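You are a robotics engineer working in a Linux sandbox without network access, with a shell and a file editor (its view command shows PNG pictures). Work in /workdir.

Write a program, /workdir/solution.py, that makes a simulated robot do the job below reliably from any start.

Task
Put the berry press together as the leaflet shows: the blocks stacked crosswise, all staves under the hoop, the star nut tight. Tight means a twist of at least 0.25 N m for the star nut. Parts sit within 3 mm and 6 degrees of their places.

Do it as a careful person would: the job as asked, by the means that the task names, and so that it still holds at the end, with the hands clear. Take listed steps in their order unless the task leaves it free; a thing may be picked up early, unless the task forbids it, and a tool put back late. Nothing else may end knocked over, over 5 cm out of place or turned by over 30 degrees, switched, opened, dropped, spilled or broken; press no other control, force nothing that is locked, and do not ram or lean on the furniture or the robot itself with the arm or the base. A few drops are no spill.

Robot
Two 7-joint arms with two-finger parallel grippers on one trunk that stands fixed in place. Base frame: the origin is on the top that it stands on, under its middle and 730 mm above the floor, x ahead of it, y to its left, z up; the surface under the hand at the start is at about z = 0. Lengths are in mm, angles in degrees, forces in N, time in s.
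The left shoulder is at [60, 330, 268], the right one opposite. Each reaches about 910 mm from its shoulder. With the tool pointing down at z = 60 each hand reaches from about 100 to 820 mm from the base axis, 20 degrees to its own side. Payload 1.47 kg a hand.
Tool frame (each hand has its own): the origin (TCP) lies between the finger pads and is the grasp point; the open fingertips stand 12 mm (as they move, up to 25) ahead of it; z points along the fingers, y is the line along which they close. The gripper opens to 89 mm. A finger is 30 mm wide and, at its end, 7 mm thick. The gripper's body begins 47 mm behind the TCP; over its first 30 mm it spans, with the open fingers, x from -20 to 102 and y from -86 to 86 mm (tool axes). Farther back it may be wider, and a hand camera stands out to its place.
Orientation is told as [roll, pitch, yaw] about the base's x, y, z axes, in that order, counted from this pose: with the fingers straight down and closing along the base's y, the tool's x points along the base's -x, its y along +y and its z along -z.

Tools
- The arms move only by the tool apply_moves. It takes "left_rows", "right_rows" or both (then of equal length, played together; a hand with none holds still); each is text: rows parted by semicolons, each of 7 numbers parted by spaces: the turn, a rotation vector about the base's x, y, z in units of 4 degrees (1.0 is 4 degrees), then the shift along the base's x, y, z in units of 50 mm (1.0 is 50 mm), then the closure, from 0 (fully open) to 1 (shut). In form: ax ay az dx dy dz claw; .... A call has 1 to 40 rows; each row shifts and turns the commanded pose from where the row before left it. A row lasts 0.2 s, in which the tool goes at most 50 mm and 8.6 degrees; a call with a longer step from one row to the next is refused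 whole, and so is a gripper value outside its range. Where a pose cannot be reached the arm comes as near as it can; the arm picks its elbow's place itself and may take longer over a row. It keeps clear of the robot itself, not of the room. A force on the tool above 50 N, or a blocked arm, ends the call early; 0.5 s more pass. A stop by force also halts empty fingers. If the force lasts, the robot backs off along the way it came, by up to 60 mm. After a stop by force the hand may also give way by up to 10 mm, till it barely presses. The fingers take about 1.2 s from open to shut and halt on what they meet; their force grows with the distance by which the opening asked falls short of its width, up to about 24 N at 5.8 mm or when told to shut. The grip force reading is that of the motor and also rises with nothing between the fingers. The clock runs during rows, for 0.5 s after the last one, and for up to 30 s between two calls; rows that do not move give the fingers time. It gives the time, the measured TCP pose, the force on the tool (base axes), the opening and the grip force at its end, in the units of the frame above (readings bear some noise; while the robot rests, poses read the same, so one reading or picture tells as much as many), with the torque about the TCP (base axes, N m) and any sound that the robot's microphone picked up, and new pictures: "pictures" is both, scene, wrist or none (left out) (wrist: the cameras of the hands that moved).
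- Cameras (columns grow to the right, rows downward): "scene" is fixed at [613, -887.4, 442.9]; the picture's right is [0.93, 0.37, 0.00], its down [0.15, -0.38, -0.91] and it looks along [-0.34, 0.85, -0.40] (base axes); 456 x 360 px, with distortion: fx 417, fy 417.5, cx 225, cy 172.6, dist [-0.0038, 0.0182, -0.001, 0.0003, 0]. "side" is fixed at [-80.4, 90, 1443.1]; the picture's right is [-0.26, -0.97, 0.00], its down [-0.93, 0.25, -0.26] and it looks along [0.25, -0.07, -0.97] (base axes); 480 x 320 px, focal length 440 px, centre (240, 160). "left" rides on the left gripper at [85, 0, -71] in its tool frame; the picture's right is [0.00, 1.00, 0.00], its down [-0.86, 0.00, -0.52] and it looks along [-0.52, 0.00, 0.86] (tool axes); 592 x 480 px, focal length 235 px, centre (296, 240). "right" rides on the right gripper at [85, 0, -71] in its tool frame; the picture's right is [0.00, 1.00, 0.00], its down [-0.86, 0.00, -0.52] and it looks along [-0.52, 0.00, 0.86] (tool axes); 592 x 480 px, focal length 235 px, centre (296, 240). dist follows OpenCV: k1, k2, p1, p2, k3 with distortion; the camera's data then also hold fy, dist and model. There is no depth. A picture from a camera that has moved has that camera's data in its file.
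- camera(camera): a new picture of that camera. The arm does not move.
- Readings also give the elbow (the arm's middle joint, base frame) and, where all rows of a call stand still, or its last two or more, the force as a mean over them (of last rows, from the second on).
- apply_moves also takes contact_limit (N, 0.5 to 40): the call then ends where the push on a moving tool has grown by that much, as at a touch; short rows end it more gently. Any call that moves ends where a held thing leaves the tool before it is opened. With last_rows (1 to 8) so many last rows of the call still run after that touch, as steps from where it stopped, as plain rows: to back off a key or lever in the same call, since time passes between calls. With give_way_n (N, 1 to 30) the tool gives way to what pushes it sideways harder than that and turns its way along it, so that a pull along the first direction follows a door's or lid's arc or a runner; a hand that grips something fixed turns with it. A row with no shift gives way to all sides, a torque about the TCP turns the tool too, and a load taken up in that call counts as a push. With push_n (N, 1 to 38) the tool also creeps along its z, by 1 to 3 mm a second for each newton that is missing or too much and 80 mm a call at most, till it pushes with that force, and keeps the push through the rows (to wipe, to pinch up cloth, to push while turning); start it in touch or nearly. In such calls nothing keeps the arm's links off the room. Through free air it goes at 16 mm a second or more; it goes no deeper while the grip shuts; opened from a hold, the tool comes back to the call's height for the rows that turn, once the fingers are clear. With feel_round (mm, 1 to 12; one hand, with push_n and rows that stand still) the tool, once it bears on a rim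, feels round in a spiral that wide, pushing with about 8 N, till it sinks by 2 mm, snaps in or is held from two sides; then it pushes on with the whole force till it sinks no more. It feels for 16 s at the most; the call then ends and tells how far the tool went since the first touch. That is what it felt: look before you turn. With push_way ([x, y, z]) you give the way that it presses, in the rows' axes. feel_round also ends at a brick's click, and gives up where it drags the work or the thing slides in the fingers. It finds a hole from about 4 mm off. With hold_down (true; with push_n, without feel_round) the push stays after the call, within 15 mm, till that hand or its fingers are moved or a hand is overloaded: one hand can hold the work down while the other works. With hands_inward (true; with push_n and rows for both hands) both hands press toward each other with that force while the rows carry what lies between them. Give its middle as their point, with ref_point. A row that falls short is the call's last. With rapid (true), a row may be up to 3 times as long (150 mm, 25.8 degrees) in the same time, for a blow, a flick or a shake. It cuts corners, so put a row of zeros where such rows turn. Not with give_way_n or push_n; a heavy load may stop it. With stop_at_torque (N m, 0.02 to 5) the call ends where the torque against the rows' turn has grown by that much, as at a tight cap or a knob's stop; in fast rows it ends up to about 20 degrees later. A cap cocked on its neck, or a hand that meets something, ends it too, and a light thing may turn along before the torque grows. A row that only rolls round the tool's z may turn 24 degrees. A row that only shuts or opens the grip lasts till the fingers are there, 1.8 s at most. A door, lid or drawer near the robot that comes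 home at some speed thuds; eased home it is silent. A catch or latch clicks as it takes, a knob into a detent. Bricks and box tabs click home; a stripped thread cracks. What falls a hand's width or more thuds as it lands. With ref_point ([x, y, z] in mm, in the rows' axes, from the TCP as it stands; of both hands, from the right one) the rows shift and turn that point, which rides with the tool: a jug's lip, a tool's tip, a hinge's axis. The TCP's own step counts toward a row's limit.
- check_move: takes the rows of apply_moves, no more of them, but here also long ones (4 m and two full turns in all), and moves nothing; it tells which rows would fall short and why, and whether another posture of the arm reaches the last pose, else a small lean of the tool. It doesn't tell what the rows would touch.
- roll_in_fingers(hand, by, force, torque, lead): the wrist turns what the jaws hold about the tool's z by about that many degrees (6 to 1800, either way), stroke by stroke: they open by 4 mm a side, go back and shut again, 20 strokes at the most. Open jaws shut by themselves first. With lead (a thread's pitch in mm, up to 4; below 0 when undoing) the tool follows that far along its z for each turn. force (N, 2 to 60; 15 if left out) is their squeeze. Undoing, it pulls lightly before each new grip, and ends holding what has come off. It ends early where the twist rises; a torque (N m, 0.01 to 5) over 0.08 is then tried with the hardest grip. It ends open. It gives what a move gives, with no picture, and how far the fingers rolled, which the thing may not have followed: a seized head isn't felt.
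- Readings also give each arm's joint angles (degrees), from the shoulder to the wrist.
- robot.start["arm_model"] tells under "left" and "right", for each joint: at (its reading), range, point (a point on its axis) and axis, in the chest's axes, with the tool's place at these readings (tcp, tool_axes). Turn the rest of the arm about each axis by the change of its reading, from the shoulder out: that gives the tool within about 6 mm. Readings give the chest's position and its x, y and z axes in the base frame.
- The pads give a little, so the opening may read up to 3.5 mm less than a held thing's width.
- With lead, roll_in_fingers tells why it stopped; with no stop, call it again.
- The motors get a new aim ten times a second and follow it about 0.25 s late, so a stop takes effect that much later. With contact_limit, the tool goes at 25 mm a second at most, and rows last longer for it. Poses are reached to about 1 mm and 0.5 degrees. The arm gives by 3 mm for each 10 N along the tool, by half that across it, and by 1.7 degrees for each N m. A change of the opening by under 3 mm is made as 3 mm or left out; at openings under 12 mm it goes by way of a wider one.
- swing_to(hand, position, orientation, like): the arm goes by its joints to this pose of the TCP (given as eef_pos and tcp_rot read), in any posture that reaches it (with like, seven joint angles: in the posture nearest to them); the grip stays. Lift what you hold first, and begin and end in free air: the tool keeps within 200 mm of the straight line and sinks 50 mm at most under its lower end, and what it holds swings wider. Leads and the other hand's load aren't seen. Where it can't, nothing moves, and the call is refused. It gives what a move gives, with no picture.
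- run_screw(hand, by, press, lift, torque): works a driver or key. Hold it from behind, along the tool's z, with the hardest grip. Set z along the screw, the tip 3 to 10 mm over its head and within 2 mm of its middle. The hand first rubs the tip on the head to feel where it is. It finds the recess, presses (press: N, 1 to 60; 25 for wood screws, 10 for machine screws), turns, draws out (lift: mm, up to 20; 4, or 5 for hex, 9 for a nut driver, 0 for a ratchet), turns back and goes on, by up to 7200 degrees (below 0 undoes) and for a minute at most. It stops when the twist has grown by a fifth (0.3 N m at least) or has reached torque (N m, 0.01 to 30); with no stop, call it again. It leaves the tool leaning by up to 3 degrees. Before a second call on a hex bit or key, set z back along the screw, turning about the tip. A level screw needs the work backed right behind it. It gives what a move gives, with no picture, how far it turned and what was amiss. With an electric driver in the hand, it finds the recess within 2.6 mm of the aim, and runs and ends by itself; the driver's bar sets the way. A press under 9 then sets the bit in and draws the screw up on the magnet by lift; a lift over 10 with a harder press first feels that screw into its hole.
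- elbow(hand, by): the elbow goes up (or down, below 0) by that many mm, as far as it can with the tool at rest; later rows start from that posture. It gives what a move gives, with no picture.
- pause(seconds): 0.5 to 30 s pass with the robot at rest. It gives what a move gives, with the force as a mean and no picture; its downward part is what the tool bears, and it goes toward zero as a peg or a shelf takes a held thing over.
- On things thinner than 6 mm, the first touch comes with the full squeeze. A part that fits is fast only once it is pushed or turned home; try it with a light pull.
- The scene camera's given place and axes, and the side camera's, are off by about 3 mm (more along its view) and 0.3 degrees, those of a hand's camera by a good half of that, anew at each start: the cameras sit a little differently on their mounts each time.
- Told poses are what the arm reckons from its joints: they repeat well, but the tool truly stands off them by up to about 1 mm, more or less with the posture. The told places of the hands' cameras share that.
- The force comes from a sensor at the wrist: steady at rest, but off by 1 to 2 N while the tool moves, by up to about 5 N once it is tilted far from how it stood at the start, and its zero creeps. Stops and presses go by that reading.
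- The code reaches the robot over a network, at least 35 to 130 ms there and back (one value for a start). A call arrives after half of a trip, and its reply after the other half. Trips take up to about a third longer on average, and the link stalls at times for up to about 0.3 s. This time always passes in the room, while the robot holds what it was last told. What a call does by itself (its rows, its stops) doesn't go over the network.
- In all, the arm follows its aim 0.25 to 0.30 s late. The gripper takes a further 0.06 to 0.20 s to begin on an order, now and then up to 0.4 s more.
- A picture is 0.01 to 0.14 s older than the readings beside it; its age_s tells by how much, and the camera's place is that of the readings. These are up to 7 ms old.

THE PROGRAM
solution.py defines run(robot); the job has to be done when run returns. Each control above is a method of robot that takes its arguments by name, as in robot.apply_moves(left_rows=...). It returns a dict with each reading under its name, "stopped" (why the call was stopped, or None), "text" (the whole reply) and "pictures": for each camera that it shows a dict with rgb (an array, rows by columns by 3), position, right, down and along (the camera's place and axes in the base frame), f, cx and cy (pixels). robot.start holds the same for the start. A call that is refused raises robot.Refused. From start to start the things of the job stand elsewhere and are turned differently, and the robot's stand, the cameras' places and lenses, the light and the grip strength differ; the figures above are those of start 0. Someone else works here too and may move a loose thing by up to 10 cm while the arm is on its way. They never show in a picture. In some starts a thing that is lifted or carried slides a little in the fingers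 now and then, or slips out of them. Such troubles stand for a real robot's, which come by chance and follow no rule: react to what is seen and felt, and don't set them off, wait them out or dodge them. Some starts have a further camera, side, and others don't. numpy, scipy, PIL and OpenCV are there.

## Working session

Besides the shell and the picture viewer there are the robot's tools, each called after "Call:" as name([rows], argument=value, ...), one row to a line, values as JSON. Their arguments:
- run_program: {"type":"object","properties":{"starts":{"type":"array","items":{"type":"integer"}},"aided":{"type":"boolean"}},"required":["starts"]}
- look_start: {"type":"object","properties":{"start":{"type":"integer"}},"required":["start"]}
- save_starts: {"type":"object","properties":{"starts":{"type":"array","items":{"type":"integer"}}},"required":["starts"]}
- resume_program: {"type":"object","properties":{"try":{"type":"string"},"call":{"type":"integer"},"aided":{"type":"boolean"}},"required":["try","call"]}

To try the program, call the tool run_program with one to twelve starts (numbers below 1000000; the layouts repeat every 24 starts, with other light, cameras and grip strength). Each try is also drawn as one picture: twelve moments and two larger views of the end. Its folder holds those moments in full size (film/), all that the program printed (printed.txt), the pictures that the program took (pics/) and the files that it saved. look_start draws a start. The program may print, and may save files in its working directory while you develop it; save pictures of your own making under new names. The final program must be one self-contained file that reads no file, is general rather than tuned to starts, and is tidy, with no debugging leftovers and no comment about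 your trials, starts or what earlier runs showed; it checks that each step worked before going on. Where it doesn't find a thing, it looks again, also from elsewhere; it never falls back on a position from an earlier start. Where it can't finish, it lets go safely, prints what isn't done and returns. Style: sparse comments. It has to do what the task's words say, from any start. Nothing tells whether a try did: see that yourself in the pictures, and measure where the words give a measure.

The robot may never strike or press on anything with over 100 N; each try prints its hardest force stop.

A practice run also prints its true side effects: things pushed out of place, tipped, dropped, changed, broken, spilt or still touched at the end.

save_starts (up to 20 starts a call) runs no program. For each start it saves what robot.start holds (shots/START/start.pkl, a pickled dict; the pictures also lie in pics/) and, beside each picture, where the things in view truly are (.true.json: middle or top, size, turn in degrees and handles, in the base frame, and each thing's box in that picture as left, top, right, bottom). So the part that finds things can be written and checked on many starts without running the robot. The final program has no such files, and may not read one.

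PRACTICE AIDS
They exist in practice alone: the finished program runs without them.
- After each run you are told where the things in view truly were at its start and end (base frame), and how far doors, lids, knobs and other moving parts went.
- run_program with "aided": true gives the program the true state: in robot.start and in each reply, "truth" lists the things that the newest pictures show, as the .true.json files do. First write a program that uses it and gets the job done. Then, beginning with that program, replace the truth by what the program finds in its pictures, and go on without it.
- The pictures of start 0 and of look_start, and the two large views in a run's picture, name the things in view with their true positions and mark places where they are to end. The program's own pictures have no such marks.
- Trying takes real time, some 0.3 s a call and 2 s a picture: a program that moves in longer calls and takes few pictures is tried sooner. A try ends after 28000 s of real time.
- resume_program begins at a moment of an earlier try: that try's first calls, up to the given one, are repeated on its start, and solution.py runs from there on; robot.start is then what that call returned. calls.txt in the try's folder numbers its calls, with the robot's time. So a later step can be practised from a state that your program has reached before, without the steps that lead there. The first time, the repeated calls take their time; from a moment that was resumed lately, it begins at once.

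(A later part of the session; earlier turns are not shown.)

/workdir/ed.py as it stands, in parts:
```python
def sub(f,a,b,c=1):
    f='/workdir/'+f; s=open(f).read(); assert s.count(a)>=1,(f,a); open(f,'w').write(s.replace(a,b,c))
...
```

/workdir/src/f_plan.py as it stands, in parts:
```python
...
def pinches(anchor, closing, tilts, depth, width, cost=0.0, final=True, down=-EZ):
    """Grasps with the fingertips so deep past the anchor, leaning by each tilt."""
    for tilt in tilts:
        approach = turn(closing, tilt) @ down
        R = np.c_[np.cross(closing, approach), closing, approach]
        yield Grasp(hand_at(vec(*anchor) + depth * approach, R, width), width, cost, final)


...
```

```bash
cd /workdir && cat src/j_job.py src/i_watch.py
```

```text
# ---------------------------------------------------------------- the job

PATIENCE, MOST_SEARCHES = 30, 12
TIGHT, PITCH = 0.45, 1.75
PECKS = np.r_[[vec(0, 0, 0)], polar(1.4, (0, 180, 90, 270)), polar(2.8, (0, 180)),
              polar(2, (45, 135, 225, 315)), polar(2.8, (90, 270))]


class Job:
    def __init__(self, robot):
        self.robot, self.scene = robot, Scene()
        self.arms = [Arm(robot, name) for name in HANDS]
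        self.planner = Planner(self.arms, self.scene)
        self.pilot = Pilot(self.planner)
        self.watch = Watch(self.arms, self.scene, self.pilot)
        self.doubts, self.searches = [], collections.Counter()
        self.tries, self.tight = 0, False

    def work(self):
        self.watch.survey()
        attempts = collections.Counter()
        while self.scene.undone():
            progress = self.scene.progress
            attempts[progress] += 1
            if attempts[progress] > PATIENCE or self.searches[progress] > MOST_SEARCHES:
                raise Trouble(f'no headway with the {self.scene.undone()[0].name}')
            try:
                self.recover()
                if self.scene.undone():
                    self.step(self.scene.undone()[0])
            except Lost as lost:
                self.doubts.append(lost.things)
            except Trouble:
                pass

    def let_go(self):
        """Puts down what is still held and takes the hands away."""
        for arm in self.arms:
            for self.tries in range(1, 5):
                with contextlib.suppress(Trouble):
                    if arm.load and not arm.empty:
                        self.put(arm, self.planner.put_down(arm, []))
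        for arm in self.arms:
            with contextlib.suppress(Trouble):
                self.pilot.park(arm)

    def recover(self):
        """Notes what has slipped out of a hand, and finds what is no longer where it was."""
        for arm in self.arms:
            if arm.load:
                arm.grip(0)
                if arm.empty:
                    self.doubts.append([arm.load])
                    self.scene.things.remove(arm.load)
                    arm.load = None
        if self.doubts and not any(arm.load for arm in self.arms):
            first = self.searches[self.scene.progress] % len(ROUNDS)
            self.searches[self.scene.progress] += 1
            places = [thing.middle for things in self.doubts for thing in things]
            self.watch.find_missing(ROUNDS[first:] + ROUNDS[:first], places)
            self.doubts.clear()

    def step(self, stage):
        for arm in self.arms:
            if arm.load:
                self.tries += 1
                all_clear = not self.doubts and not self.scene.intruders(arm.load)
                wanted = all_clear and arm.load.shape is stage.shape and self.tries < 4
                return self.put(arm, self.planner.put_down(arm, self.scene.goals(stage) if wanted else []))
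        move, self.tries = self.plan(stage), 0
        self.approach(move)
        if isinstance(move, Shove):
            return self.shove(move)
        if isinstance(move, Drag):
            return self.drag(move)
        if stage.shape is NUT and norm(self.scene.press.pose.local(move.thing.pose.t) - NUT_ON_TIP * EZ) < 6:
            return self.run_down(move.arm, move.thing, stage.seats[0])
        self.pick(move)
        self.put(move.arm, move.put)

    def plan(self, stage):
        scene, planner = self.scene, self.planner
        things = [thing for thing in scene.all(stage.shape) if not thing.seat]
        if not things:
            raise Lost([])
        intruders = scene.intruders()
        for margin in (3, 1, -1):
            if intruders:
                move = planner.clear_press(intruders, stage, margin)
            else:
                move = planner.next_move(things, scene.goals(stage), margin)
            if move:
                return move
        for arm in self.arms:
            arm.shunned.clear()
        raise Lost(intruders or things)

    def approach(self, move):
        """Brings the fingers down by the thing, after a close look at it."""
        arm, thing, way = move.arm, move.thing, move.pick
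        thing.pose = way.pose
        self.pilot.make_way(arm)
        arm.grip(way.opening)
        with arm.trying(way.hand):
            self.pilot.fly(arm, way.top, way.joints)
            if not arm.reaches(backed_off(way.hand), way.hand):
                raise Trouble(f'the {thing.shape.name} is out of reach this way')
        views = [arm.look()]
        self.watch.confirm(arm, views[0])
        with arm.trying(way.hand):
            arm.go(backed_off(way.hand), contact_limit=8)
            views.append(arm.look())
            self.watch.refine(thing, views)
            hand = thing.pose @ way.grasp.pose
            if self.planner.space(arm, [thing]).gap(hand, way.grasp.width, way.opening) < min(0, way.gap - 1):
                raise Trouble(f'no room for the fingers at the {thing.shape.name}')
            arm.move(backed_off(hand, 35), backed_off(hand, 10), hand, pace=(5, 5, 2.5), contact_limit=4)
            if arm.pose.gap(hand)[0] > 3:
                raise Lost([thing])

    def shove(self, move):
        arm, thing = move.arm, move.thing
        thing.pose, thing.moves = thing.pose.shifted(move.by - 4 * unit(move.by)), thing.moves + 1
        arm.shift(move.by, pace=4, contact_limit=6)
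        back = arm.aim.shifted(-3 * unit(move.by))
        arm.go(back, backed_off(back), pace=(3, 10))
        self.check(arm, thing, None)

    def drag(self, move):
        """Slides the thing along under the fingertips, which go farther as they slip on it."""
        arm, thing, goal = move.arm, move.thing, move.goal
        arm.shift(-9 * EZ, pace=1.3, contact_limit=3)
        start = flat(*thing.pose.t, heading(thing.pose.R[:, 0]))
        end, hold = Pose((*goal.t[:2], start.t[2]), goal.R), start.inv() @ arm.aim
        arm.move(*(start.toward(end, share) @ hold for share in np.linspace(0, 3, 13)), pace=2, push_n=4)
        thing.pose, thing.level = start.toward(end, 0.7), True
        arm.move(backed_off(arm.aim), pace=8)
        arm.aim = arm.pose
        self.watch.audit(self.watch.press_views(arm))

    def pick(self, move):
        arm, thing, way = move.arm, move.thing, move.pick
        with arm.trying(way.hand):
            arm.grip(0)
            if not -5 < arm.opening - way.grasp.width < 3:
                arm.grip(way.opening)
                raise Lost([thing])
        arm.load, arm.hold, arm.width, arm.taken = thing, arm.pose.inv() @ thing.pose, arm.opening, way
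        arm.hold.t[1] = way.grasp.pose.inv().t[1]
        thing.seat, thing.moves = None, thing.moves + 1
        self.pilot.lift(arm)

    def put(self, arm, way):
        thing, stage, seat = arm.load, ASIDE, None
        if isinstance(way.pose, Goal):
            stage, seat = way.pose.stage, way.pose.seat
        screwed = seat and thing.shape is NUT
        way = wound_back(arm, way) if screwed else way
        with arm.trying(way.hand):
            self.pilot.fly(arm, way.top, way.joints)
            if not arm.reaches(way.hand):
                raise Trouble(f'the {thing.shape.name} cannot be put down this way')
        target = self.line_up(arm, way, stage)
        self.lower(arm, target, stage)
        if seat and not stage.guided:
            self.trim(arm, target)
        if screwed:
            self.start_thread(arm)
            self.run_down(arm, thing, seat)
        else:
            self.release(arm, way, target)
            self.check(arm, thing, seat)

    def line_up(self, arm, way, stage):
        """Brings the load over its place by sight, and gives the pose that it is to have there."""
        thing, target = arm.load, way.pose.shifted(-EZ * stage.drop)
        in_press = self.scene.press.pose.inv() @ target
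        space = self.planner.space(arm, [thing])
        for look in range(4):
            view = arm.look()
            self.watch.follow_load(arm, view)
            if stage is not ASIDE:
                target = self.watch.refine_press([view]) @ in_press
            elif not look and not self.doubts:
                self.watch.confirm(arm, view)
            hand = target @ arm.hold.inv()
            lowest = hand.shifted(EZ * stage.drop)
            if max(lowest.gap(way.hand)) > 2.5:
                if min(space.gap(lowest, way.grasp.width, way.opening), space.ground_gap(lowest, way.grasp.width)) < 0:
                    raise Trouble(f'the {thing.shape.name} has slid in the fingers')
            hover = hand.shifted(EZ * stage.hover)
            error = max(arm.aim.gap(hover))
            if error > 0.3 and not arm.move(hover, contact_limit=8):
                if stage is ASIDE and arm.pose.gap(hover)[0] < 15 * (1 + self.tries):
                    break
                self.doubts.append([thing] + [self.scene.press] * (stage is not ASIDE))
                raise Trouble(f'the {thing.shape.name} has met something too early')
            if error < 2:
                break
        return target

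    def lower(self, arm, target, stage):
        """Feels the load down into its place, trying all round where it catches on an edge."""
        tare, start = arm.force, arm.aim
        floor = start.t[2] - (arm.load.pose.t[2] - target.t[2]) - 25
        touches = []
        for peck in PECKS @ turn(EZ, heading(start.R[:, 0])).T:
            if touches:
                places = arm.aim.t, start.t + peck
                arm.go(*(Pose((*place[:2], max(touches) + 2.5), start.R) for place in places), pace=3)
            for _ in range(4):
                self.touch_down(arm, floor, 7 if touches and stage.guided else 3.5)
                side = (arm.force - tare) * (1, 1, 0)
                if norm(side) > 1.5:
                    arm.shift(unit(side) * min(1.5, norm(side) / 5))
                if arm.load.pose.t[2] - target.t[2] < stage.drop:
                    return
                touches.append(arm.pose.t[2])
                if touches[-1] > min(touches[:-1], default=np.inf) - 1 and norm(side) < 1.5:
                    break
            if not stage.guided:
                return
        self.doubts.append([self.scene.press, arm.load])
        raise Trouble(f'the {arm.load.shape.name} does not go in')

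    @staticmethod
    def touch_down(arm, floor, force=3.5):
        arm.shift(EZ * (floor - arm.aim.t[2]), pace=1.3, contact_limit=force)
        if arm.empty:
            raise Trouble(f'the {arm.load.shape.name} has slipped out')

    def trim(self, arm, target):
        """Sets the load down anew as long as the hand has come down beside its aim."""
        for _ in range(3):
            error = (target.t - arm.load.pose.t) * (1, 1, 0)
            if norm(error) < 0.8:
                return
            arm.move(arm.aim.shifted(2 * EZ), arm.aim.shifted(2 * EZ + 0.8 * error), pace=2, contact_limit=5)
            self.touch_down(arm, arm.aim.t[2] - 8)

    @staticmethod
    def release(arm, way, target):
        thing, arm.load = arm.load, None
        thing.pose, thing.level = Pose((*thing.pose.t[:2], target.t[2]), target.R), True
        arm.grip(way.opening)
        arm.go(backed_off(arm.aim, 24), backed_off(arm.aim), pace=(6, 13))

    def check(self, arm, thing, seat):
        """Looks how the thing has come to lie; from all round, if it is not plainly in its seat."""
        views, released = [arm.look()], thing.pose
        if self.watch.review(thing, views) and thing.level:
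            if not seat or np.less(misfit(thing, self.watch.refine_press(views) @ seat), GOOD_FIT).all():
                thing.seat = seat
                return
        thing.pose, thing.level = released, True
        if seat:
            self.watch.audit(self.watch.press_views(arm))
        if not seat or not self.watch.complete():
            raise Lost([thing])

    @staticmethod
    def start_thread(arm):
        """Turns the nut under a light push, and pulls to feel that it has caught."""
        quarters = [arm.aim.turned(turn(EZ, -by), arm.load.pose.t) for by in (90, 180, 270)]
        arm.move(*quarters, push_n=4, stop_at_torque=0.3)
        held_at = arm.pose.t[2]
        arm.shift(EZ * 5, pace=1, contact_limit=4)
        if arm.empty or arm.pose.t[2] > held_at + 3:
            raise Trouble('the star nut did not take the thread')

    def run_down(self, arm, nut, seat):
        """Screws the nut down and makes sure that it has come to bear."""
        home = self.scene.press.pose @ seat
        arm.load, nut.pose, nut.seat = None, home, seat
        for _ in range(3):
            for _ in range(6):
                arm.roll(900, torque=TIGHT, lead=PITCH)
                if 'rose to the torque' in (arm.stopped or '') or 'shut on nothing' in (arm.stopped or ''):
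                    break
            tight, grip = 'rose to the torque' in (arm.stopped or ''), arm.aim
            excess = self.feel_top(arm, home.t[2] + NUT_HEIGHT)
            if excess < -10:
                nut.seat = None
                raise Lost([nut])
            self.tight = tight and excess < 4
            if self.tight:
                return
            arm.grip(70)
            arm.go(grip, pace=3, contact_limit=8)
            if tight:
                arm.roll(-360, torque=2 * TIGHT, lead=-PITCH)
        arm.go(backed_off(arm.aim), pace=8)

    @staticmethod
    def feel_top(arm, height):
        """Touches what is under the hand with shut fingers, and tells how far that stands above a height."""
        arm.go(backed_off(arm.aim), pace=8)
        above = arm.aim
        arm.grip(0)
        arm.shift(EZ * (height - 12 + reach(0) - above.t[2]), pace=1.3, contact_limit=3)
        excess = arm.pose.t[2] - reach(0) - height
        arm.go(above, pace=8)
        return excess


def wound_back(arm, way):
    """The same way with the wrist turned back, so that it has nearly a whole turn ahead."""
    sense = np.sign(arm.chain.forward(way.joints[None])[3][0, 6, 2])
    back = 150 - sense * way.joints[6]
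    spin = turn(EZ, back), way.pose.t
    wound = Way(way.pose.turned(*spin), way.grasp, way.cost)
    wound.opening, wound.top = way.opening, way.top.turned(*spin)
    wound.joints = way.joints + sense * back * np.eye(7)[6]
    return wound


ASIDE = Stage('aside', None, [], 12, 0, guided=False)


def run(robot):
    job = Job(robot)
    try:
        job.work()
    except Trouble as trouble:
        print(f'Stopped: {trouble}.')
    job.let_go()
    undone = [stage.name for stage in job.scene.undone()] + ['tightening the star nut'] * (not job.tight)
    print('Not done: ' + ', '.join(undone) if undone else 'The press is put together and the star nut is tight.')
# ---------------------------------------------------------------- keeping watch

def station(x, y, pitch, yaw=0.0):
    R = hand_down(yaw, pitch)
    return Pose(vec(x, y, 330) - R @ CAMERA, R)


def stations(rows, ys, yaw):
    """A round of places to look from, there and back along the rows, on either side."""
    return [station(x, side * y, pitch, side * yaw) for side in (1, -1)
            for k, (x, pitch) in enumerate(rows) for y in ys[::(-1) ** k]]


ROUNDS = [stations(((240, 35), (400, 12), (520, 25)), (410, 270, 130), 0),
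          stations(((200, 40), (330, 30), (480, 15)), (480, 340, 200, 50), -30),
          stations(((280, 50), (420, -10)), (450, 300, 150, 20), 35)]
CALIBRATING_SIGHTS = (330, 0, 20), (230, 5, 30), (240, 35, -50), (230, 20, -110), (230, 10, 110), (320, 20, -60)
CHECKING_SIGHTS = (235, 25, -10), (235, 25, -90), (235, 25, -170), (235, -25, -90), (225, 0, -90)
TABLE = vec(-90, -600), vec(800, 600)
PRESS_FLOORS = 32, 43, 55, 81, 105, 125
CONVINCING_IN_PRESS = {STRAINER: 0.6, PLATE: 0.5, BLOCK: 0.42, STAVE: 0.45, NUT: 0.38}

SLID = vec(4, 4, 0.15, 0.01, 0.01, 4)
NUDGED = vec(2, 2, 0.4, 0.6, 0.6, 2)
ON_TIP = vec(0.3, 0.3, 2, 0.01, 0.01, 10)
STANDING = vec(3, 3, 0.6, 0.2, 0.2, 0.6)
LOOSE = vec(3, 3, 3, 4, 4, 4)
HELD = vec(0.6, 0.4, 0.5, 0.15, 0.2, 0.7)
SUNK = vec(0.6, 0.4, 2, 0.15, 0.3, 0.7)
TURNED = vec(1.2, 0.4, 2, 0.15, 2, 0.7)


def there(thing, doubt=1.0):
    return thing.score > doubt * (0.21 if thing.shape is NUT else 0.32)


class Watch:
    """Finds the things and keeps the scene up to date."""

    def __init__(self, arms, scene, pilot):
        self.arms, self.scene, self.pilot = arms, scene, pilot
        self.reported = set()

    def others(self, thing):
        return [other for other in self.scene.things if other is not thing]

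    def tour(self, poses, arm=None):
        """Views from these poses, or from higher up where there is no room."""
        views = []
        for pose in poses:
            looker = arm or self.arms[int(pose.t[1] < 0)]
            points = self.pilot.planner.space(looker).points
            lifted = (pose.shifted(lift * EZ) for lift in (0, 30, 60, 90))
            pose = next((pose for pose in lifted if hand_gap(points, pose, FULL_OPENING) > 20), None)
            if pose and self.pilot.visit(looker, raised(pose)):
                if looker.opening < FULL_OPENING - 5:
                    looker.grip(FULL_OPENING)
                if pose.t[2] < looker.aim.t[2] - 3:
                    looker.move(pose, contact_limit=8)
                views.append(looker.look())
        return views

    def round_press(self, arm, sights, height):
        """Views of the press, each from a distance, a slant and a bearing."""
        poses = []
        for distance, slant, bearing in sights:
            R = hand_down(bearing * arm.side, 23 - slant)
            eye = self.scene.press.pose(height * EZ) - distance * turn(EZ, bearing * arm.side) @ turn(EY, -slant) @ -EZ
            poses.append(Pose(eye - R @ CAMERA, R))
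        return self.tour(poses, arm)

    def press_views(self, arm=None):
        arm = arm or self.arms[int(self.scene.press.pose.t[1] < 0)]
        return self.round_press(arm, CHECKING_SIGHTS, 85)

    def survey(self):
        """Finds the press, calibrates the cameras on it, and finds the tall leaflet before going near it."""
        scene, views = self.scene, []
        outer = [pose for pose in ROUNDS[0] if pose(CAMERA)[0] > 450]
        for poses in ROUNDS:
            views += self.tour([pose for pose in poses if pose(CAMERA)[0] < 450])
            scene.things += self.find_press(Search(views, TABLE))
            if not scene.missing(PRESS):
                break
        else:
            raise Trouble('the press was not found')
        close = [view for arm in self.arms[::-1] for view in self.round_press(arm, CALIBRATING_SIGHTS, RING_TOP)]
        calibrate([scene.press], views + close, [], [LEVEL])
        self.search(Search(views, TABLE), [BOARD])
        for poses in [outer] + ROUNDS[1:]:
            views += self.tour(poses)
            self.search(Search(views, TABLE), [UNDERLAY])
            if not scene.missing(UNDERLAY):
                break
        else:
            raise Trouble('the mat was not found')
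        for board in scene.all(BOARD):
            fit(board, views, spans=(12, 10, 8, 6, 4, 3, 2, 2))
        balance(views, scene.mat)
        found = self.search(self.over_table(views))
        things = [thing for thing in scene.things if thing.shape is not STAND]
        scene.shift_press(scene.press.pose)
        scene.mat.pose.t[2] = 0
        spreads = [SLIDING if thing.shape in (PRESS, UNDERLAY) else ANY for thing in things]
        calibrate(things, views + close, scene.things, spreads)
        for thing in found:
            self.settle(thing, views)
        if not self.complete():
            self.find_missing(ROUNDS[1:], views=views)

    def find_press(self, search):
        """The press, turned so that its spout matches too."""
        found = search.find(PRESS, 1, self.scene.all(STAND))
        rivals = [Thing(PRESS, press.pose @ spin) for press in found for spin in spins(36)]
        for rival in rivals:
            fit(rival, search.views, (), LEVEL, (4, 3, 2))
        return sorted(rivals, key=lambda rival: rival.score)[-1:]

    def complete(self):
        return not any(self.scene.missing(shape) for shape in (RACK, BOARD, *PARTS))

    def over_table(self, views):
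        middle = self.scene.mat.pose.t[:2]
        return Search(views, (middle - (400, 510), middle + (345, 510)))

    def search(self, search, shapes=(RACK, BOARD, *PARTS), hints=()):
        """Adds the missing things that the search turns up."""
        scene, count = self.scene, len(self.scene.things)
        for shape in shapes:
            if scene.missing(shape) and len(search.views) > 2:
                scene.things += search.find(shape, scene.missing(shape), scene.things, hints)
        return scene.things[count:]

    def settle(self, thing, views):
        """Refines the pose, and lays the thing level if it looks so."""
        others = self.others(thing)
        fit(thing, views, others, LOOSE, (3, 2, 2))
        if thing.shape is BLOCK:
            polish(thing, views, others)
        sunk = (self.scene.ground(thing.skin, 4) - thing.skin[:, 2]).max()
        if sunk > 0.5:
            thing.pose = thing.pose.shifted(EZ * (sunk - 0.5))
            fit(thing, views, others, SLID, (3, 2, 2))
        righting = lying(thing.pose.R) @ thing.pose.R.T
        thing.level = False
        if norm(rotvec(righting)) < 6:
            rival = Thing(thing.shape, thing.pose.turned(righting, thing.middle))
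            drop = rival.skin[:, 2].min() - self.scene.ground(rival.skin).max()
            rival.pose = rival.pose.shifted(-EZ * drop * (abs(drop) < 4))
            fit(rival, views, others, SLID, (3, 2, 2))
            if rival.score > thing.score - (0.1 if thing.shape is NUT else 0.025):
                thing.pose, thing.score, thing.level = rival.pose, rival.score, True

    def gone(self, things, views, doubt=1.0):
        """Those of the things that these views should show, and don't."""
        gone = []
        for thing in things:
            near = [view for view in views if norm(view.pose.t - thing.middle) < 400]
            if near and not thing.seat and thing.shape not in (STAND, UNDERLAY, BOARD):
                probe = Thing(thing.shape, thing.pose)
                match = fit(probe, near, self.others(thing), NUDGED, (3, 2, 2))
                if match.coverage > 0.3 and not there(probe, doubt):
                    gone.append(thing)
        return gone

    def confirm(self, arm, view):
        """Makes sure that nothing under the hand has been moved."""
        if arm.load:
            view.mask(arm.load.skin)
        near = [thing for thing in self.scene.parts if norm((thing.middle - arm.pose.t)[:2]) < 200
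                and thing is not arm.load and (thing, thing.moves) not in self.reported]
        gone = self.gone(near, [view], 0.7)
        if gone:
            self.reported.update((thing, thing.moves) for thing in gone)
            raise Lost(gone)

    def refine(self, thing, views):
        """Refines the pose, also from a little nearer and farther, which looks much the same."""
        others, sideways = self.others(thing), np.cross(views[-1].tool.R[:, 1], EZ)
        rivals = [Thing(thing.shape, thing.pose.shifted(by * sideways)) for by in (0, -7, 7)]
        matches = [fit(rival, views, others, SLID if thing.level else NUDGED, (6, 5, 4, 3, 2, 2)) for rival in rivals]
        best = matches[np.argmax([max(0.45, rivals[0].score + 0.05), rivals[1].score, rivals[2].score])]
        thing.score = best.thing.score
        if there(thing):
            thing.pose = best.thing.pose
        elif best.coverage > 0.15:
            raise Lost([thing])

    def review(self, thing, views):
        """Refines the pose, also if the thing has tilted; false if it is not there."""
        others, rival = self.others(thing), Thing(thing.shape, thing.pose)
        fit(thing, views, others, SLID if thing.level else NUDGED, (5, 4, 3, 2, 2))
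        fit(rival, views, others, ANY, (8, 8, 6, 4, 3, 2, 2))
        if rival.score > max(thing.score + 0.12, 0.45) and max(misfit(rival, thing.pose)) > 3.5:
            thing.pose, thing.score, thing.level = rival.pose, rival.score, False
        return there(thing, 0.8)

    def refine_press(self, views):
        """The pose of the press as these views show it."""
        press = self.scene.press
        probe = Thing(PRESS, press.pose)
        fit(probe, views, self.others(press), STANDING, (5, 4, 3, 2, 2))
        if not there(probe):
            raise Lost([press])
        self.scene.shift_press(probe.pose)
        return probe.pose

    def follow_load(self, arm, view):
        """Finds how the load sits in the fingers, also after it has slid or turned between the pads."""
        thing, tool = arm.load, view.tool
        others, start, closing = self.others(thing), thing.pose, tool.R[:, 1]
        pads = tool(EZ * (reach(arm.opening) - 10))

        def held(pose, spread, spans):
            match = fit(Thing(thing.shape, pose), [view], others, spread, spans, tool.R)
            return match.thing, match.score_across(closing) + match.thing.score if len(match.index) >= 10 else np.nan

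        best, firm = held(start, HELD, (6, 5, 4, 3, 2, 2))
        if firm < 0.9:
            downs, worth = (-EZ, -tool.R @ arm.taken.hand.R[2]), 0
            tilts = range(-52, 53, 4) if norm(np.cross(thing.middle - pads, EZ)) > 4 else range(-6, 7, 3)
            for down, depth, tilt in itertools.product(downs[:1 + (angle(*downs) > 8)], range(0, 21, 3), tilts):
                pose = start.turned(turn(closing, tilt), pads).shifted(depth * down)
                rival, score = held(pose, TURNED if tilt else SUNK, (5, 3, 2))
                value = score - 0.25 * bool(tilt) - 0.15 * abs(tilt) / tilts.stop
                if score > (max(0.95, 1.75 * firm) if tilt else max(0.88, firm + 0.25)) and value > worth:
                    best, worth = rival, value
        thing.pose, thing.score = best.pose, best.score
        arm.hold = tool.inv() @ thing.pose

    def audit(self, views):
        """Looks in the press for missing parts, and checks those that lie open there."""
        scene, press = self.scene, self.refine_press(views)
        self.search_press(views, press)
        gone = [thing for thing in scene.exposed()
                if len(Match(thing, views, scene.things).index) > 60 and not self.review(thing, views)]
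        if gone:
            scene.things = [thing for thing in scene.things if thing not in gone]
            self.search_press(views, press)
        scene.assign_seats(press)

    def search_press(self, views, press):
        """Adds the missing parts that lie in the press; one that may as well lie in a seat is taken to."""
        stage, middle = self.scene.undone()[0], press.t[:2]
        if stage.shape is NUT and self.scene.missing(NUT):
            self.search_spindle(views, press)
        seated = [Thing(stage.shape, press @ seat) for seat in self.scene.open_seats(stage)]
        search = Search(views, (middle - 125, middle + 125), PRESS_FLOORS, CONVINCING_IN_PRESS)
        for thing in self.search(search, PARTS, seated):
            self.settle(thing, views)
        for thing, rival in itertools.product(self.scene.intruders(), seated):
            if thing.shape is rival.shape and np.less(misfit(thing, rival.pose), (8, 15)).all():
                fit(rival, views, self.others(thing), SLID)
                if rival.score > thing.score - 0.025:
                    thing.pose, thing.score, thing.level = rival.pose, rival.score, True

    def search_spindle(self, views, press):
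        """Adds the nut if it sits on the tip of the spindle."""
        rivals = [Thing(NUT, press @ flat(0, 0, NUT_ON_TIP, yaw)) for yaw in range(0, 60, 15)]
        for rival in rivals:
            fit(rival, views, self.scene.things, ON_TIP)
        nut = max(rivals, key=lambda rival: rival.score)
        if there(nut, 1.15):
            nut.level = True
            self.scene.things.append(nut)

    def find_missing(self, rounds, places=(), views=()):
        """Looks for what has moved or is missing, from one round of places after the other.

        Things at the given places, and in later rounds all poor matches, have to prove themselves anew.
        """
        scene, views, doubted = self.scene, list(views), []
        for k, poses in enumerate(rounds):
            views += self.tour(poses)
            gone = self.gone(scene.things, views)
            for press in self.find_press(Search(views, TABLE)) if scene.press in gone else ():
                scene.shift_press(press.pose)
            doubted += [thing for thing in scene.parts if not thing.seat and thing not in scene.intruders()
                        and (thing.score < 0.6 if k else any(norm(place - thing.middle) < 60 for place in places))]
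            scene.things = [thing for thing in scene.things if thing not in gone + doubted or thing.shape is PRESS]
            for thing in self.search(self.over_table(views), hints=doubted + gone):
                self.settle(thing, views)
                thing.moves = max((old.moves for old in doubted if norm(old.middle - thing.middle) < 40), default=0)
            by_press = any(norm((place - scene.press.pose.t)[:2]) < 170 for place in places)
            if not k and (by_press or not self.complete()):
                self.audit(self.press_views())
            if self.complete():
                return
```

```bash
cd /workdir && cat src/g_scene.py src/h_pilot.py; cat /tmp/tp_plate.py; cat t_plan.py
```

```text
# ---------------------------------------------------------------- the scene

class Stage:
    """One step of the leaflet, with seats in the press's frame.

    A part is lined up at hover over its seat and let go no higher than drop. A guided one has to enter something.
    """

    def __init__(self, name, shape, seats, hover, drop=2.5, guided=True):
        self.name, self.shape, self.seats = name, shape, seats
        self.hover, self.drop, self.guided = hover, drop, guided


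class Goal(Pose):
    """Where a part is let go over its seat."""

    def __init__(self, pose, stage, seat):
        super().__init__(pose.t + stage.drop * EZ, pose.R)
        self.stage, self.seat = stage, seat


BLOCK_OFFSET = 21.0
SLOTS = [flat(*polar(SLOT_RADIUS, a, SLOT_FLOOR + 50), a + 90) for a in range(0, 360, 36)]
STAGES = [Stage('strainer', STRAINER, [flat(0, 0, SLOT_FLOOR)], 104, 4),
          Stage('half plates', PLATE, [flat(0, 0, 31.6, yaw) for yaw in (-90, 90)], 23, 10.3),
          Stage('lower blocks', BLOCK, [flat(0, y, 60.6) for y in both_ways(BLOCK_OFFSET)], 10, guided=False),
          Stage('upper blocks', BLOCK, [flat(x, 0, 86.6, 90) for x in both_ways(BLOCK_OFFSET)], 10, guided=False),
          Stage('thrust disc', DISC, [flat(0, 0, 99.6)], 32, 5),
          Stage('staves', STAVE, SLOTS, 21, 5),
          Stage('hoop', HOOP, [flat(0, 0, SLOT_FLOOR + 85)], 22, 5),
          Stage('star nut', NUT, [flat(0, 0, 109.6)], 22, 14.5)]
GOOD_FIT, ALLOWED_FIT = (2.2, 4.5), (3.5, 6.5)
PARTS = (HOOP, STRAINER, DISC, PLATE, BLOCK, STAVE, NUT)


class Scene:
    def __init__(self):
        self.things = [Thing(STAND, Pose())]

    def all(self, shape):
        return [thing for thing in self.things if thing.shape is shape]

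    def missing(self, shape):
        return shape.count - len(self.all(shape))

    @property
    def press(self):
        return self.all(PRESS)[0]

    @property
    def mat(self):
        return self.all(UNDERLAY)[0]

    @property
    def parts(self):
        return [thing for thing in self.things if thing.shape in PARTS]

    @property
    def progress(self):
        return sum(bool(thing.seat) for thing in self.things)

    def ground(self, points, inset=0.0):
        return MAT * (np.abs(self.mat.pose.local(points)[..., :2]) < MAT_HALF - inset).all(-1)

    def open_seats(self, stage):
        return [seat for seat in stage.seats if not any(thing.seat is seat for thing in self.things)]

    def undone(self):
        return [stage for stage in STAGES if self.open_seats(stage)]

    def goals(self, stage):
        return [Goal(self.press.pose @ seat @ spin, stage, seat)
                for seat in self.open_seats(stage) for spin in SPINS[stage.shape]]

    def intruders(self, but=None):
        """The parts that lie in the press, but not in a seat; the topmost first."""
        inside = [thing for thing in self.parts
                  if not thing.seat and thing is not but and norm(self.press.pose.local(thing.skin)[:, :2]).min() < 82]
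        return sorted(inside, key=lambda thing: -thing.middle[2])

    def exposed(self):
        """The parts in the press that lie open to view and can have been knocked out of place."""
        k, intruders = STAGES.index(self.undone()[0]), self.intruders()
        seats = STAGES[k].seats
        if STAGES[k - 1].shape in (BLOCK, STAVE) and not any(thing.shape is HOOP for thing in intruders):
            seats = seats + STAGES[k - 1].seats
        return [thing for thing in self.parts if thing.seat in seats] + intruders

    def assign_seats(self, press):
        """Counts an exposed part as seated if it lies in a seat, and the steps before are done."""
        former = {thing: thing.seat for thing in self.exposed()}
        for thing in former:
            thing.seat = None
        for stage in self.undone():
            for seat, thing in itertools.product(self.open_seats(stage), former):
                limits = ALLOWED_FIT if former[thing] is seat else GOOD_FIT
                if thing.shape is stage.shape and np.less(misfit(thing, press @ seat), limits).all():
                    thing.seat = seat
            if self.open_seats(stage):
                return

    def shift_press(self, pose):
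        pose = flat(*pose.t[:2], MAT, heading(pose.R[:, 0]))
        change, self.press.pose = pose @ self.press.pose.inv(), pose
        for thing in self.things:
            if thing.seat:
                thing.pose = change @ thing.pose
# ---------------------------------------------------------------- getting about

class Pilot:
    """Takes one arm at a time through free air, while the other waits out of the way."""

    DETOURS = vec((0, 0, 0), (0, 0, 50), (0, 0, 110), (-70, 0, 50), (70, 0, 50), (-70, 0, 130), (0, 0, 180))
    INNER_TABLE = vec(295, 330, np.inf)

    def __init__(self, planner):
        self.planner = planner

    def lift(self, arm):
        """Lifts the load. From near the table's edge it is first taken inward, as low as there is room."""
        mat, loose, near = self.planner.scene.mat.pose, backed_off(arm.aim, 24), backed_off(arm.aim)
        place = mat.local(arm.load.middle)
        inward = mat.R @ (np.clip(place, -self.INNER_TABLE, self.INNER_TABLE) - place)
        for low in (loose, near, near.shifted(40 * EZ)) if norm(inward) > 20 else ():
            over = low.shifted(inward)
            path = low, over, raised(over, arm.carried)
            if self.planner.space(arm, [arm.load]).gap_along(path) > 8 and arm.reaches(*path):
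                arm.go(loose, low, pace=(6, 15))
                arm.go(over, contact_limit=8)
                return arm.go(path[-1], pace=25)
        arm.go(loose, near, raised(near, arm.carried), pace=(6, 15, 25))

    @staticmethod
    def rise(arm):
        """Lifts the hand over everything on the mat; aslant where the arm cannot go straight up."""
        top = raised(arm.aim, arm.carried)
        height = top.t[2] - arm.aim.t[2]
        if height <= 8:
            return
        if not arm.reaches(top):
            outward = heading(top.t - arm.chain.points[0])
            for (by, lift), bearing in itertools.product(((12, 50), (25, 50), (30, 25), (55, 35)), (0, 60, -60, 180)):
                aside = polar(by, outward + bearing)
                path = arm.aim.shifted(aside + EZ * min(lift, height)), top.shifted(aside)
                if arm.reaches(*path):
                    return arm.go(*path, pace=(8, 25), contact_limit=10)
        arm.go(top)

    def park(self, arm):
        self.rise(arm)
        if not self.swing(arm, arm.home, arm.home_joints):
            raise Trouble(f'no clear way back for the {arm.name} arm')

    def make_way(self, arm):
        for other in self.planner.arms:
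            if other is not arm:
                self.park(other)
        self.rise(arm)

    def fly(self, arm, pose, joints):
        self.make_way(arm)
        if not self.swing(arm, pose, joints, 1):
            if not (arm.load and self.turn_over_mat(arm, joints[6])):
                self.park(arm)
            if not self.swing(arm, pose, joints, 2):
                raise Trouble(f'no clear way for the {arm.name} arm')

    def turn_over_mat(self, arm, roll):
        """Takes the load to an easy posture over the mat, and rolls the wrist there."""
        hub = raised(Pose(self.planner.scene.mat.pose((30, 190 * arm.side, 0)), DOWN), arm.carried)
        (joints,), _ = arm.chain.solve([hub.shifted(10 * EZ)])
        postures = np.r_[joints[:6], arm.joints[6]], np.r_[joints[:6], roll]
        return all(self.swing(arm, arm.chain.pose(posture), posture) for posture in postures)

    def visit(self, arm, pose):
        """Takes the empty hand to a pose in whatever posture; false if that is out of reach."""
        self.make_way(arm)
        points = self.planner.space(arm).points
        path = [arm.aim.toward(pose, share) for share in np.linspace(0.1, 0.9, 9)]
        if all(hand_gap(points, step, FULL_OPENING) > 20 for step in path) and arm.reaches(pose):
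            if not arm.move(pose, pace=40):
                raise Trouble(f'the {arm.name} hand was stopped on its way')
            if max(arm.pose.gap(pose)) < 2:
                return True
        (joints,), (reached,) = arm.chain.solve([pose])
        return reached and self.swing(arm, pose, joints, 2)

    @staticmethod
    def clearance(space, start, end, slack=0.0):
        """The room to spare when the joints turn evenly from one posture to the other; less is asked near the ends."""
        arm = space.arm
        joints = np.linspace(start, end, 4 + int(np.abs(end - start).max() / 4))
        t, R, _, _ = arm.chain.forward(joints)
        skin = np.r_[hand_corners(arm.opening).reshape(-1, 3), arm.carried[::15]] @ R.transpose(0, 2, 1) + t[:, None]
        room = space.tall.query(skin, distance_upper_bound=80)[0].min(1)
        for k in np.flatnonzero(room < 80):
            room[k] = min(room[k], hand_gap(space.tall.data, Pose(t[k], R[k]), arm.opening))
        gaps = np.array([np.minimum(room, 30), space.link_gap(joints), skin[..., 2].min(1)])
        travel = norm(skin[:, None] - skin[[0, -1]]).max(2)
        near_ends = (gaps[:, None, [0, -1]] - 4 + travel / 12).min(2)
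        return (gaps - np.minimum(near_ends, vec(28, 20, CRUISE - 15)[:, None] - slack)).min()

    def swing(self, arm, pose, joints, depth=3):
        """Goes there by the joints, with detours where needed; false if no way is found."""
        if max(arm.pose.gap(pose)) < 2:
            return True
        space = self.planner.space(arm, [arm.load], SELF_GAP - 18)
        if self.clearance(space, arm.joints, joints, 0 if depth else 15) >= 0 and arm.swing(pose, joints):
            return True
        middle = (arm.joints + joints) / 2
        poses = [arm.chain.pose(middle).shifted(by) for by in self.DETOURS]
        vias = [(min(self.clearance(space, arm.joints, via), self.clearance(space, via, joints), 0), via_pose, via)
                for via_pose, via, reached in zip(poses, *arm.chain.solve(poses, middle)) if reached]
        if not depth or not vias:
            return False
        _, via_pose, via = max(vias, key=lambda rated: rated[0])
        return self.swing(arm, via_pose, via, depth - 1) and self.swing(arm, pose, joints, depth - 1)
import sys,os; sys.path.insert(0,'/workdir')
import t_plan
from t_plan import *
mode=os.environ['MODE']
def grasps():
    for side, closing in itertools.product((1, -1), (EY, -EY)):
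        yield from pinches((28 * side, 25, 10), closing, [0], 0, 48.3)
        if mode=='old': yield from pinches((28 * side, 25, 11.4), closing, [12 * side * closing[1]], 0, 48.3, 9)
        if mode=='six': yield from pinches((28 * side, 25, 9.9), closing, [6 * side * closing[1]], 0, 48.3, 9)
        yield from pinches((0, 25.5, 10), closing, [20 * side], 0, 50, 1, False)
GRASPS[PLATE][:]=grasps()
STAGES[2:]=[]
for i in sys.argv[1:]: t_plan.go(int(i),False)
from vt import *
import sys,types
class FakeRobot:
    def __init__(s,i): s.start=pickle.load(open(f'shots/{i}/start.pkl','rb'))
def setup(i):
    L,E=pickle.load(open(f'/workdir/data/scene{i}.pkl','rb')); K=[]
    for n,t,R,s,lv in L:
        K.append(Thing(SH[n],Pose(t,R),s)); K[-1].level=lv
    J=Job(FakeRobot(i)); J.scene.things=K
    return J
CNT=collections.Counter()
def fswing(a,pose,joints):
    CNT['swing']+=1; a.pose=a.aim=pose; a.joints=joints; return True
def fgo(a,*path,**k):
    for p in path:
        a.joints=a.chain.solve([p],a.joints)[0][0]; a.pose=a.aim=p
GO=[]
def fgo2(a,*path,**k):
    if 'contact_limit' in k: GO.append('[in %d at %d]'%(norm(path[-1].t-a.aim.t),a.aim(a.carried)[:,2].min()))
    fgo(a,*path,**k)
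Arm.swing=fswing; Arm.go=fgo2; Arm.reaches=lambda a,*p:bool(a.chain.solve(p,a.joints,0)[1].all())
_t=Pilot.turn_over_mat
def tom(p,a,r):
    ok=_t(p,a,r); GO.append('[HUB %s]'%ok); return ok
Pilot.turn_over_mat=tom
def fly(J,m):
    a=m.arm; s=''
    try:
        a.opening=m.pick.opening; J.pilot.fly(a,m.pick.top,m.pick.joints)
    except Trouble as e: s+='[NOWAY pick %s]'%e; fswing(a,m.pick.top,m.pick.joints)
    a.load,a.hold,a.opening=m.thing,m.pick.grasp.pose.inv(),m.pick.grasp.width
    m.thing.pose=m.pick.pose; fgo(a,m.pick.hand); pl=J.scene.mat.pose.local(m.thing.middle); J.pilot.lift(a)
    if not GO and norm(np.clip(pl,-Pilot.INNER_TABLE,Pilot.INNER_TABLE)-pl)>20: GO.append('[edge %d up]'%norm(np.clip(pl,-Pilot.INNER_TABLE,Pilot.INNER_TABLE)-pl))
    w=wound_back(a,m.put) if m.thing.shape is NUT and isinstance(m.put.pose,Goal) else m.put
    try: J.pilot.fly(a,w.top,w.joints)
    except Trouble as e: s+='[NOWAY put %s]'%e; fswing(a,w.top,w.joints)
    a.load=None; a.opening=m.put.opening
    s+=''.join(GO); GO.clear()
    return s
def go(i,verbose,stop=None):
    J=setup(i); sc=J.scene; CNT.clear()
    for a in J.arms: fswing(a,a.home,a.home_joints)
    t00=time.time(); txt=''; n=0; tf=0
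    while sc.undone():
        st=sc.undone()[0]; t0=time.time()
        try: m=J.plan(st)
        except Trouble as e:
            things=e.things; G=sc.goals(st)
            if stop: return J
            txt+=' FAIL(%s %s)'%(st.shape.name,[t.middle.round() for t in things]); things[0].seat=G[0].seat; things[0].pose=G[0].shifted(-EZ*st.drop); continue
        if isinstance(m,Shove):
            txt+=' SHOVE(%s %s gap %.1f cost %.0f tilt %d)'%(m.arm.name,m.by.round(),m.pick.gap,m.pick.cost,angle(m.pick.hand.R[:,2],-EZ)); m.thing.pose=m.thing.pose.shifted(m.by-4*unit(m.by)); m.thing.moves+=1; continue
        th=m.thing; final=isinstance(m.put.pose,Goal); n+=1
        if verbose: print('%.1fs'%(time.time()-t0),desc(th),m.arm.name,'final' if final else 'aside %s'%m.put.pose.t.round(),'gap %.1f %.1f'%(m.pick.gap,m.put.gap),'cost %.1f %.1f %.1f'%(m.pick.cost,m.pick.grasp.cost,m.put.cost),'w',m.pick.grasp.width,'op',m.pick.opening,m.put.opening,'tilt %d %d'%(angle(m.pick.hand.R[:,2],-EZ),angle(m.put.hand.R[:,2],-EZ)))
        t1=time.time()
        txt+=' %s%s%d%s'%(th.shape.name[:2] if th.shape is not NUT else 'N',m.arm.name[0].upper(),m.cost,'' if final else '*')+('!' if m.pick.gap<3 else '')+fly(J,m); tf+=time.time()-t1
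        th.moves+=1
        if final: th.pose=m.put.pose.shifted(-EZ*st.drop); th.seat=m.put.pose.seat
        else: th.pose=m.put.pose; th.seat=None
    print(i,'%.0fs (fly %.0f) moves %d swings %d'%(time.time()-t00,tf,n,CNT['swing']),txt,flush=True)
if __name__=='__main__':
    for i in sys.argv[1:]: go(int(i),len(sys.argv)==2)
```

```bash
cd /workdir && cp -r src /tmp/src_ctx13 && python3 - <<'E'
from ed import *
sub(F,"        yield from pinches((28 * side, 25, 11.4), closing, [12 * side * closing[1]], 0, 48.3, 9)\n","")
E
grep -n "def plate_grasps" -A6 src/f_plan.py; for l in 17 6; do python3 t_plan.py $l 2>&1 | grep -i "plate\|moves"; done
```

```text
43:def plate_grasps():
44-    for side, closing in itertools.product((1, -1), (EY, -EY)):
45-        yield from pinches((28 * side, 25, 10), closing, [0], 0, 48.3)
46-        yield from pinches((0, 25.5, 10), closing, [20 * side], 0, 50, 1, False)
47-
48-
49-def plate_shoves():
0.2s half plate  [365.2 261.2   7.8] yaw  -90.0 tilt   0.0 sc 0.82 left final gap 17.1 3.0 cost 0.8 0.0 8.2 w 48.3 op 70.3 60.3 tilt 0 0
0.1s half plate  [305.1 316.6   8.1] yaw   16.8 tilt   0.0 sc 0.72 right final gap 4.2 3.0 cost 32.4 0.0 8.9 w 48.3 op 70.3 60.3 tilt 0 0
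17 14s (fly 2) moves 25 swings 70  stL7 haL8 haR41[edge 84 up] blR12 blL17 blR8* blL16* blR1 blR44* blR2 thL8 stR0 stL1 stL1 stL1 stL1[in 85 at 31] stL1 stR1[in 74 at 57] stR13[in 83 at 31] stL14* stL1 stR20* stL1 hoR11 NL1
0.1s half plate  [418.8 419.5   7.8] yaw   92.2 tilt   0.0 sc 0.73 left final gap 12.0 3.0 cost 0.8 0.0 8.2 w 48.3 op 70.3 60.3 tilt 0 0
0.2s half plate  [280.4 359.8   7.7] yaw  -89.8 tilt   0.0 sc 0.73 right aside [299. 325.   8.] gap 30.0 30.0 cost 2.3 1.0 2.3 w 50 op 72 62 tilt 19 20
0.1s half plate  [298.9 324.7   7.9] yaw  -90.0 tilt   0.0 sc 0.73 right final gap 30.0 3.0 cost 4.4 0.0 9.2 w 48.3 op 70.3 60.3 tilt 0 0
6 19s (fly 2) moves 29 swings 83  stL7 haL9[in 63 at 31] haR5* haR13 blR15[HUB True] blL21[in 42 at 31] blR7* blL16* blL9 blR21* blR8 thR1 stR0 stR1[in 45 at 57] stL1[in 109 at 23] stL1 stR1 stR15* stR1 stL15* stL1 stR16*[in 96 at 23] stR1 stL15* stL1 stL18*[in 94 at 23] stL1[in 49 at 31] hoR11[in 51 at 32] NL1
```

```bash
cd /workdir && cat brief; ./brief 054_start126 | cut -c1-220 | head -120
```

```text
#!/bin/bash
# brief run... : troubles and odd things
for r in "$@"; do echo "== $r"; awk '
/TROUBLE|REFUSED|FIND|GONE|AUDIT|ABORT|CRASH|END|REPLAN|SOUND|NOT SEATED|PLAN failed|NUT TOP|LOOSE|SURVEY/ {print substr($0,1,190); next}
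/LOWER/ { for(i=1;i<=NF;i++) if($i=="calls" && $(i+1)>3) print substr($0,1,150); next}
/ PLAN / { if ($0 ~ /ASIDE/ && $0 !~ /PLAN staves/) print substr($0,1,190); else { match($0,/ [0-9.]+s /); if (substr($0,RSTART+1,RLENGTH-3)+0>15) print substr($0,1,190)} }
/ CHECK .* seated \(/ { match($0,/seated \([0-9.]+ [0-9.]+/); split(substr($0,RSTART+8,RLENGTH-8),a," "); if (a[1]>2.0||a[2]>3) print substr($0,1,160)}
' runs/$r/log.txt; done
== 054_start126
 103   126  272 SURVEY  ['(0.0 -1.2 -0.2 -1.6 0.9 1.9)', '(0.0 -0.2 2.6 0.7 -0.0 0.3)'] missing []
 209   348  540 TROUBLE the left hand did not get through
 210   349  544 FIND ([array([189.97, 398.18,  45.25])],) 0
 212   350  546 SURVEY the left hand did not get through ['(0.0 -1.2 -0.2 -1.6 0.9 1.9)', '(0.0 -0.2 2.6 0.7 -0.0 0.3)'] missing [('block', 1)]
 212   350  546 TROUBLE in recover the left hand did not get through
 212   350  546 FIND ([array([189.97, 398.18,  45.25])],) 1
 288   402  603 SURVEY  ['(0.0 -1.2 -0.2 -1.6 0.9 1.9)', '(0.0 -0.2 2.6 0.7 -0.0 0.3)'] missing []
 310   452  661 PLAN upper blocks 6.2s block (148.1 -58.9 10.9) y112.1 t90.0 sc0.77L right ASIDE to (225.2 194.2 19.0) gap 11.5 22.6 cost 3.6 2.0 1.2 w 26 op 41 38 tilt 0 0
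 332   496  704 PLAN upper blocks 1.2s block (225.6 193.9 19.0) y-7.6 t90.0 sc0.64L left ASIDE to (225.2 194.2 21.0) gap 5.2 26.9 cost 12.5 1.5 11.0 w 74 op 89.0 86 tilt 30 60
 378   576  810 PLAN upper blocks 3.1s block (172.3 -275.0 18.7) y63.4 t166.8 sc0.71 right ASIDE to (225.2 194.2 21.0) gap 8.9 28.2 cost 14.9 1.5 5.6 w 22 op 44 34 tilt 40 45
 391   600  833    REFUSED swing_to it found no way there; nothing moved
 392   600  834    REFUSED swing_to it found no way there; nothing moved
 755  1245 1690    SOUND ['thud']
 755  1245 1690 TROUBLE the right arm was stopped on its way
 756  1246 1693 FIND ([array([348.91,  29.8 , 224.92])],) 0
 831  1324 1779 AUDIT 5
 954  1447 1924 SURVEY  ['(0.0 -1.2 -0.2 -1.6 0.9 1.9)', '(0.0 -0.2 2.6 0.7 -0.0 0.3)'] missing [('stave', 1)]
 954  1447 1924 PLAN failed staves could not make out or take hold of: a part
 954  1447 1924 TROUBLE could not make out or take hold of: a part
 954  1447 1924 FIND ([],) 1
1028  1518 1996 SURVEY  ['(0.0 -1.2 -0.2 -1.6 0.9 1.9)', '(0.0 -0.2 2.6 0.7 -0.0 0.3)'] missing []
1037  1543 2018 TROUBLE could not make out or take hold of: stave
1037  1543 2018 FIND ([array([ 470.69, -156.73,   36.16])],) 2
1090  1604 2090   GONE ['stave (470.7 -156.7 36.2) y0.5 t72.9 sc0.61']
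1106  1629 2114 AUDIT 5
1235  1736 2238 SURVEY  ['(0.0 -1.2 -0.2 -1.6 0.9 1.9)', '(0.0 -0.2 2.6 0.7 -0.0 0.3)'] missing [('stave', 1)]
1235  1736 2238 PLAN failed staves could not make out or take hold of: a part
1235  1736 2238 TROUBLE could not make out or take hold of: a part
1235  1736 2238 FIND ([],) 0
1307  1821 2305 AUDIT 5
1432  1954 2434 SURVEY  ['(0.0 -1.2 -0.2 -1.6 0.9 1.9)', '(0.0 -0.2 2.6 0.7 -0.0 0.3)'] missing [('stave', 1)]
1432  1954 2434 PLAN failed staves could not make out or take hold of: a part
1432  1954 2434 TROUBLE could not make out or take hold of: a part
1432  1954 2434 FIND ([],) 1
1506  2023 2495 SURVEY  ['(0.0 -1.2 -0.2 -1.6 0.9 1.9)', '(0.0 -0.2 2.6 0.7 -0.0 0.3)'] missing []
1515  2047 2510 TROUBLE could not make out or take hold of: stave
1515  2047 2510 FIND ([array([ 470.89, -163.99,   41.39])],) 2
1568  2103 2558   GONE ['stave (470.9 -164.0 41.4) y178.9 t76.5 sc0.48']
1584  2129 2584 AUDIT 5
1584  2129 2586 SURVEY  ['(0.0 -1.2 -0.2 -1.6 0.9 1.9)', '(0.0 -0.2 2.6 0.7 -0.0 0.3)'] missing []
1641  2228 2727 AUDIT 4
1688  2473 3423   NUT TOP 1.1413601349978535
1689  2475 3426 END undone [] robot time 3052
```

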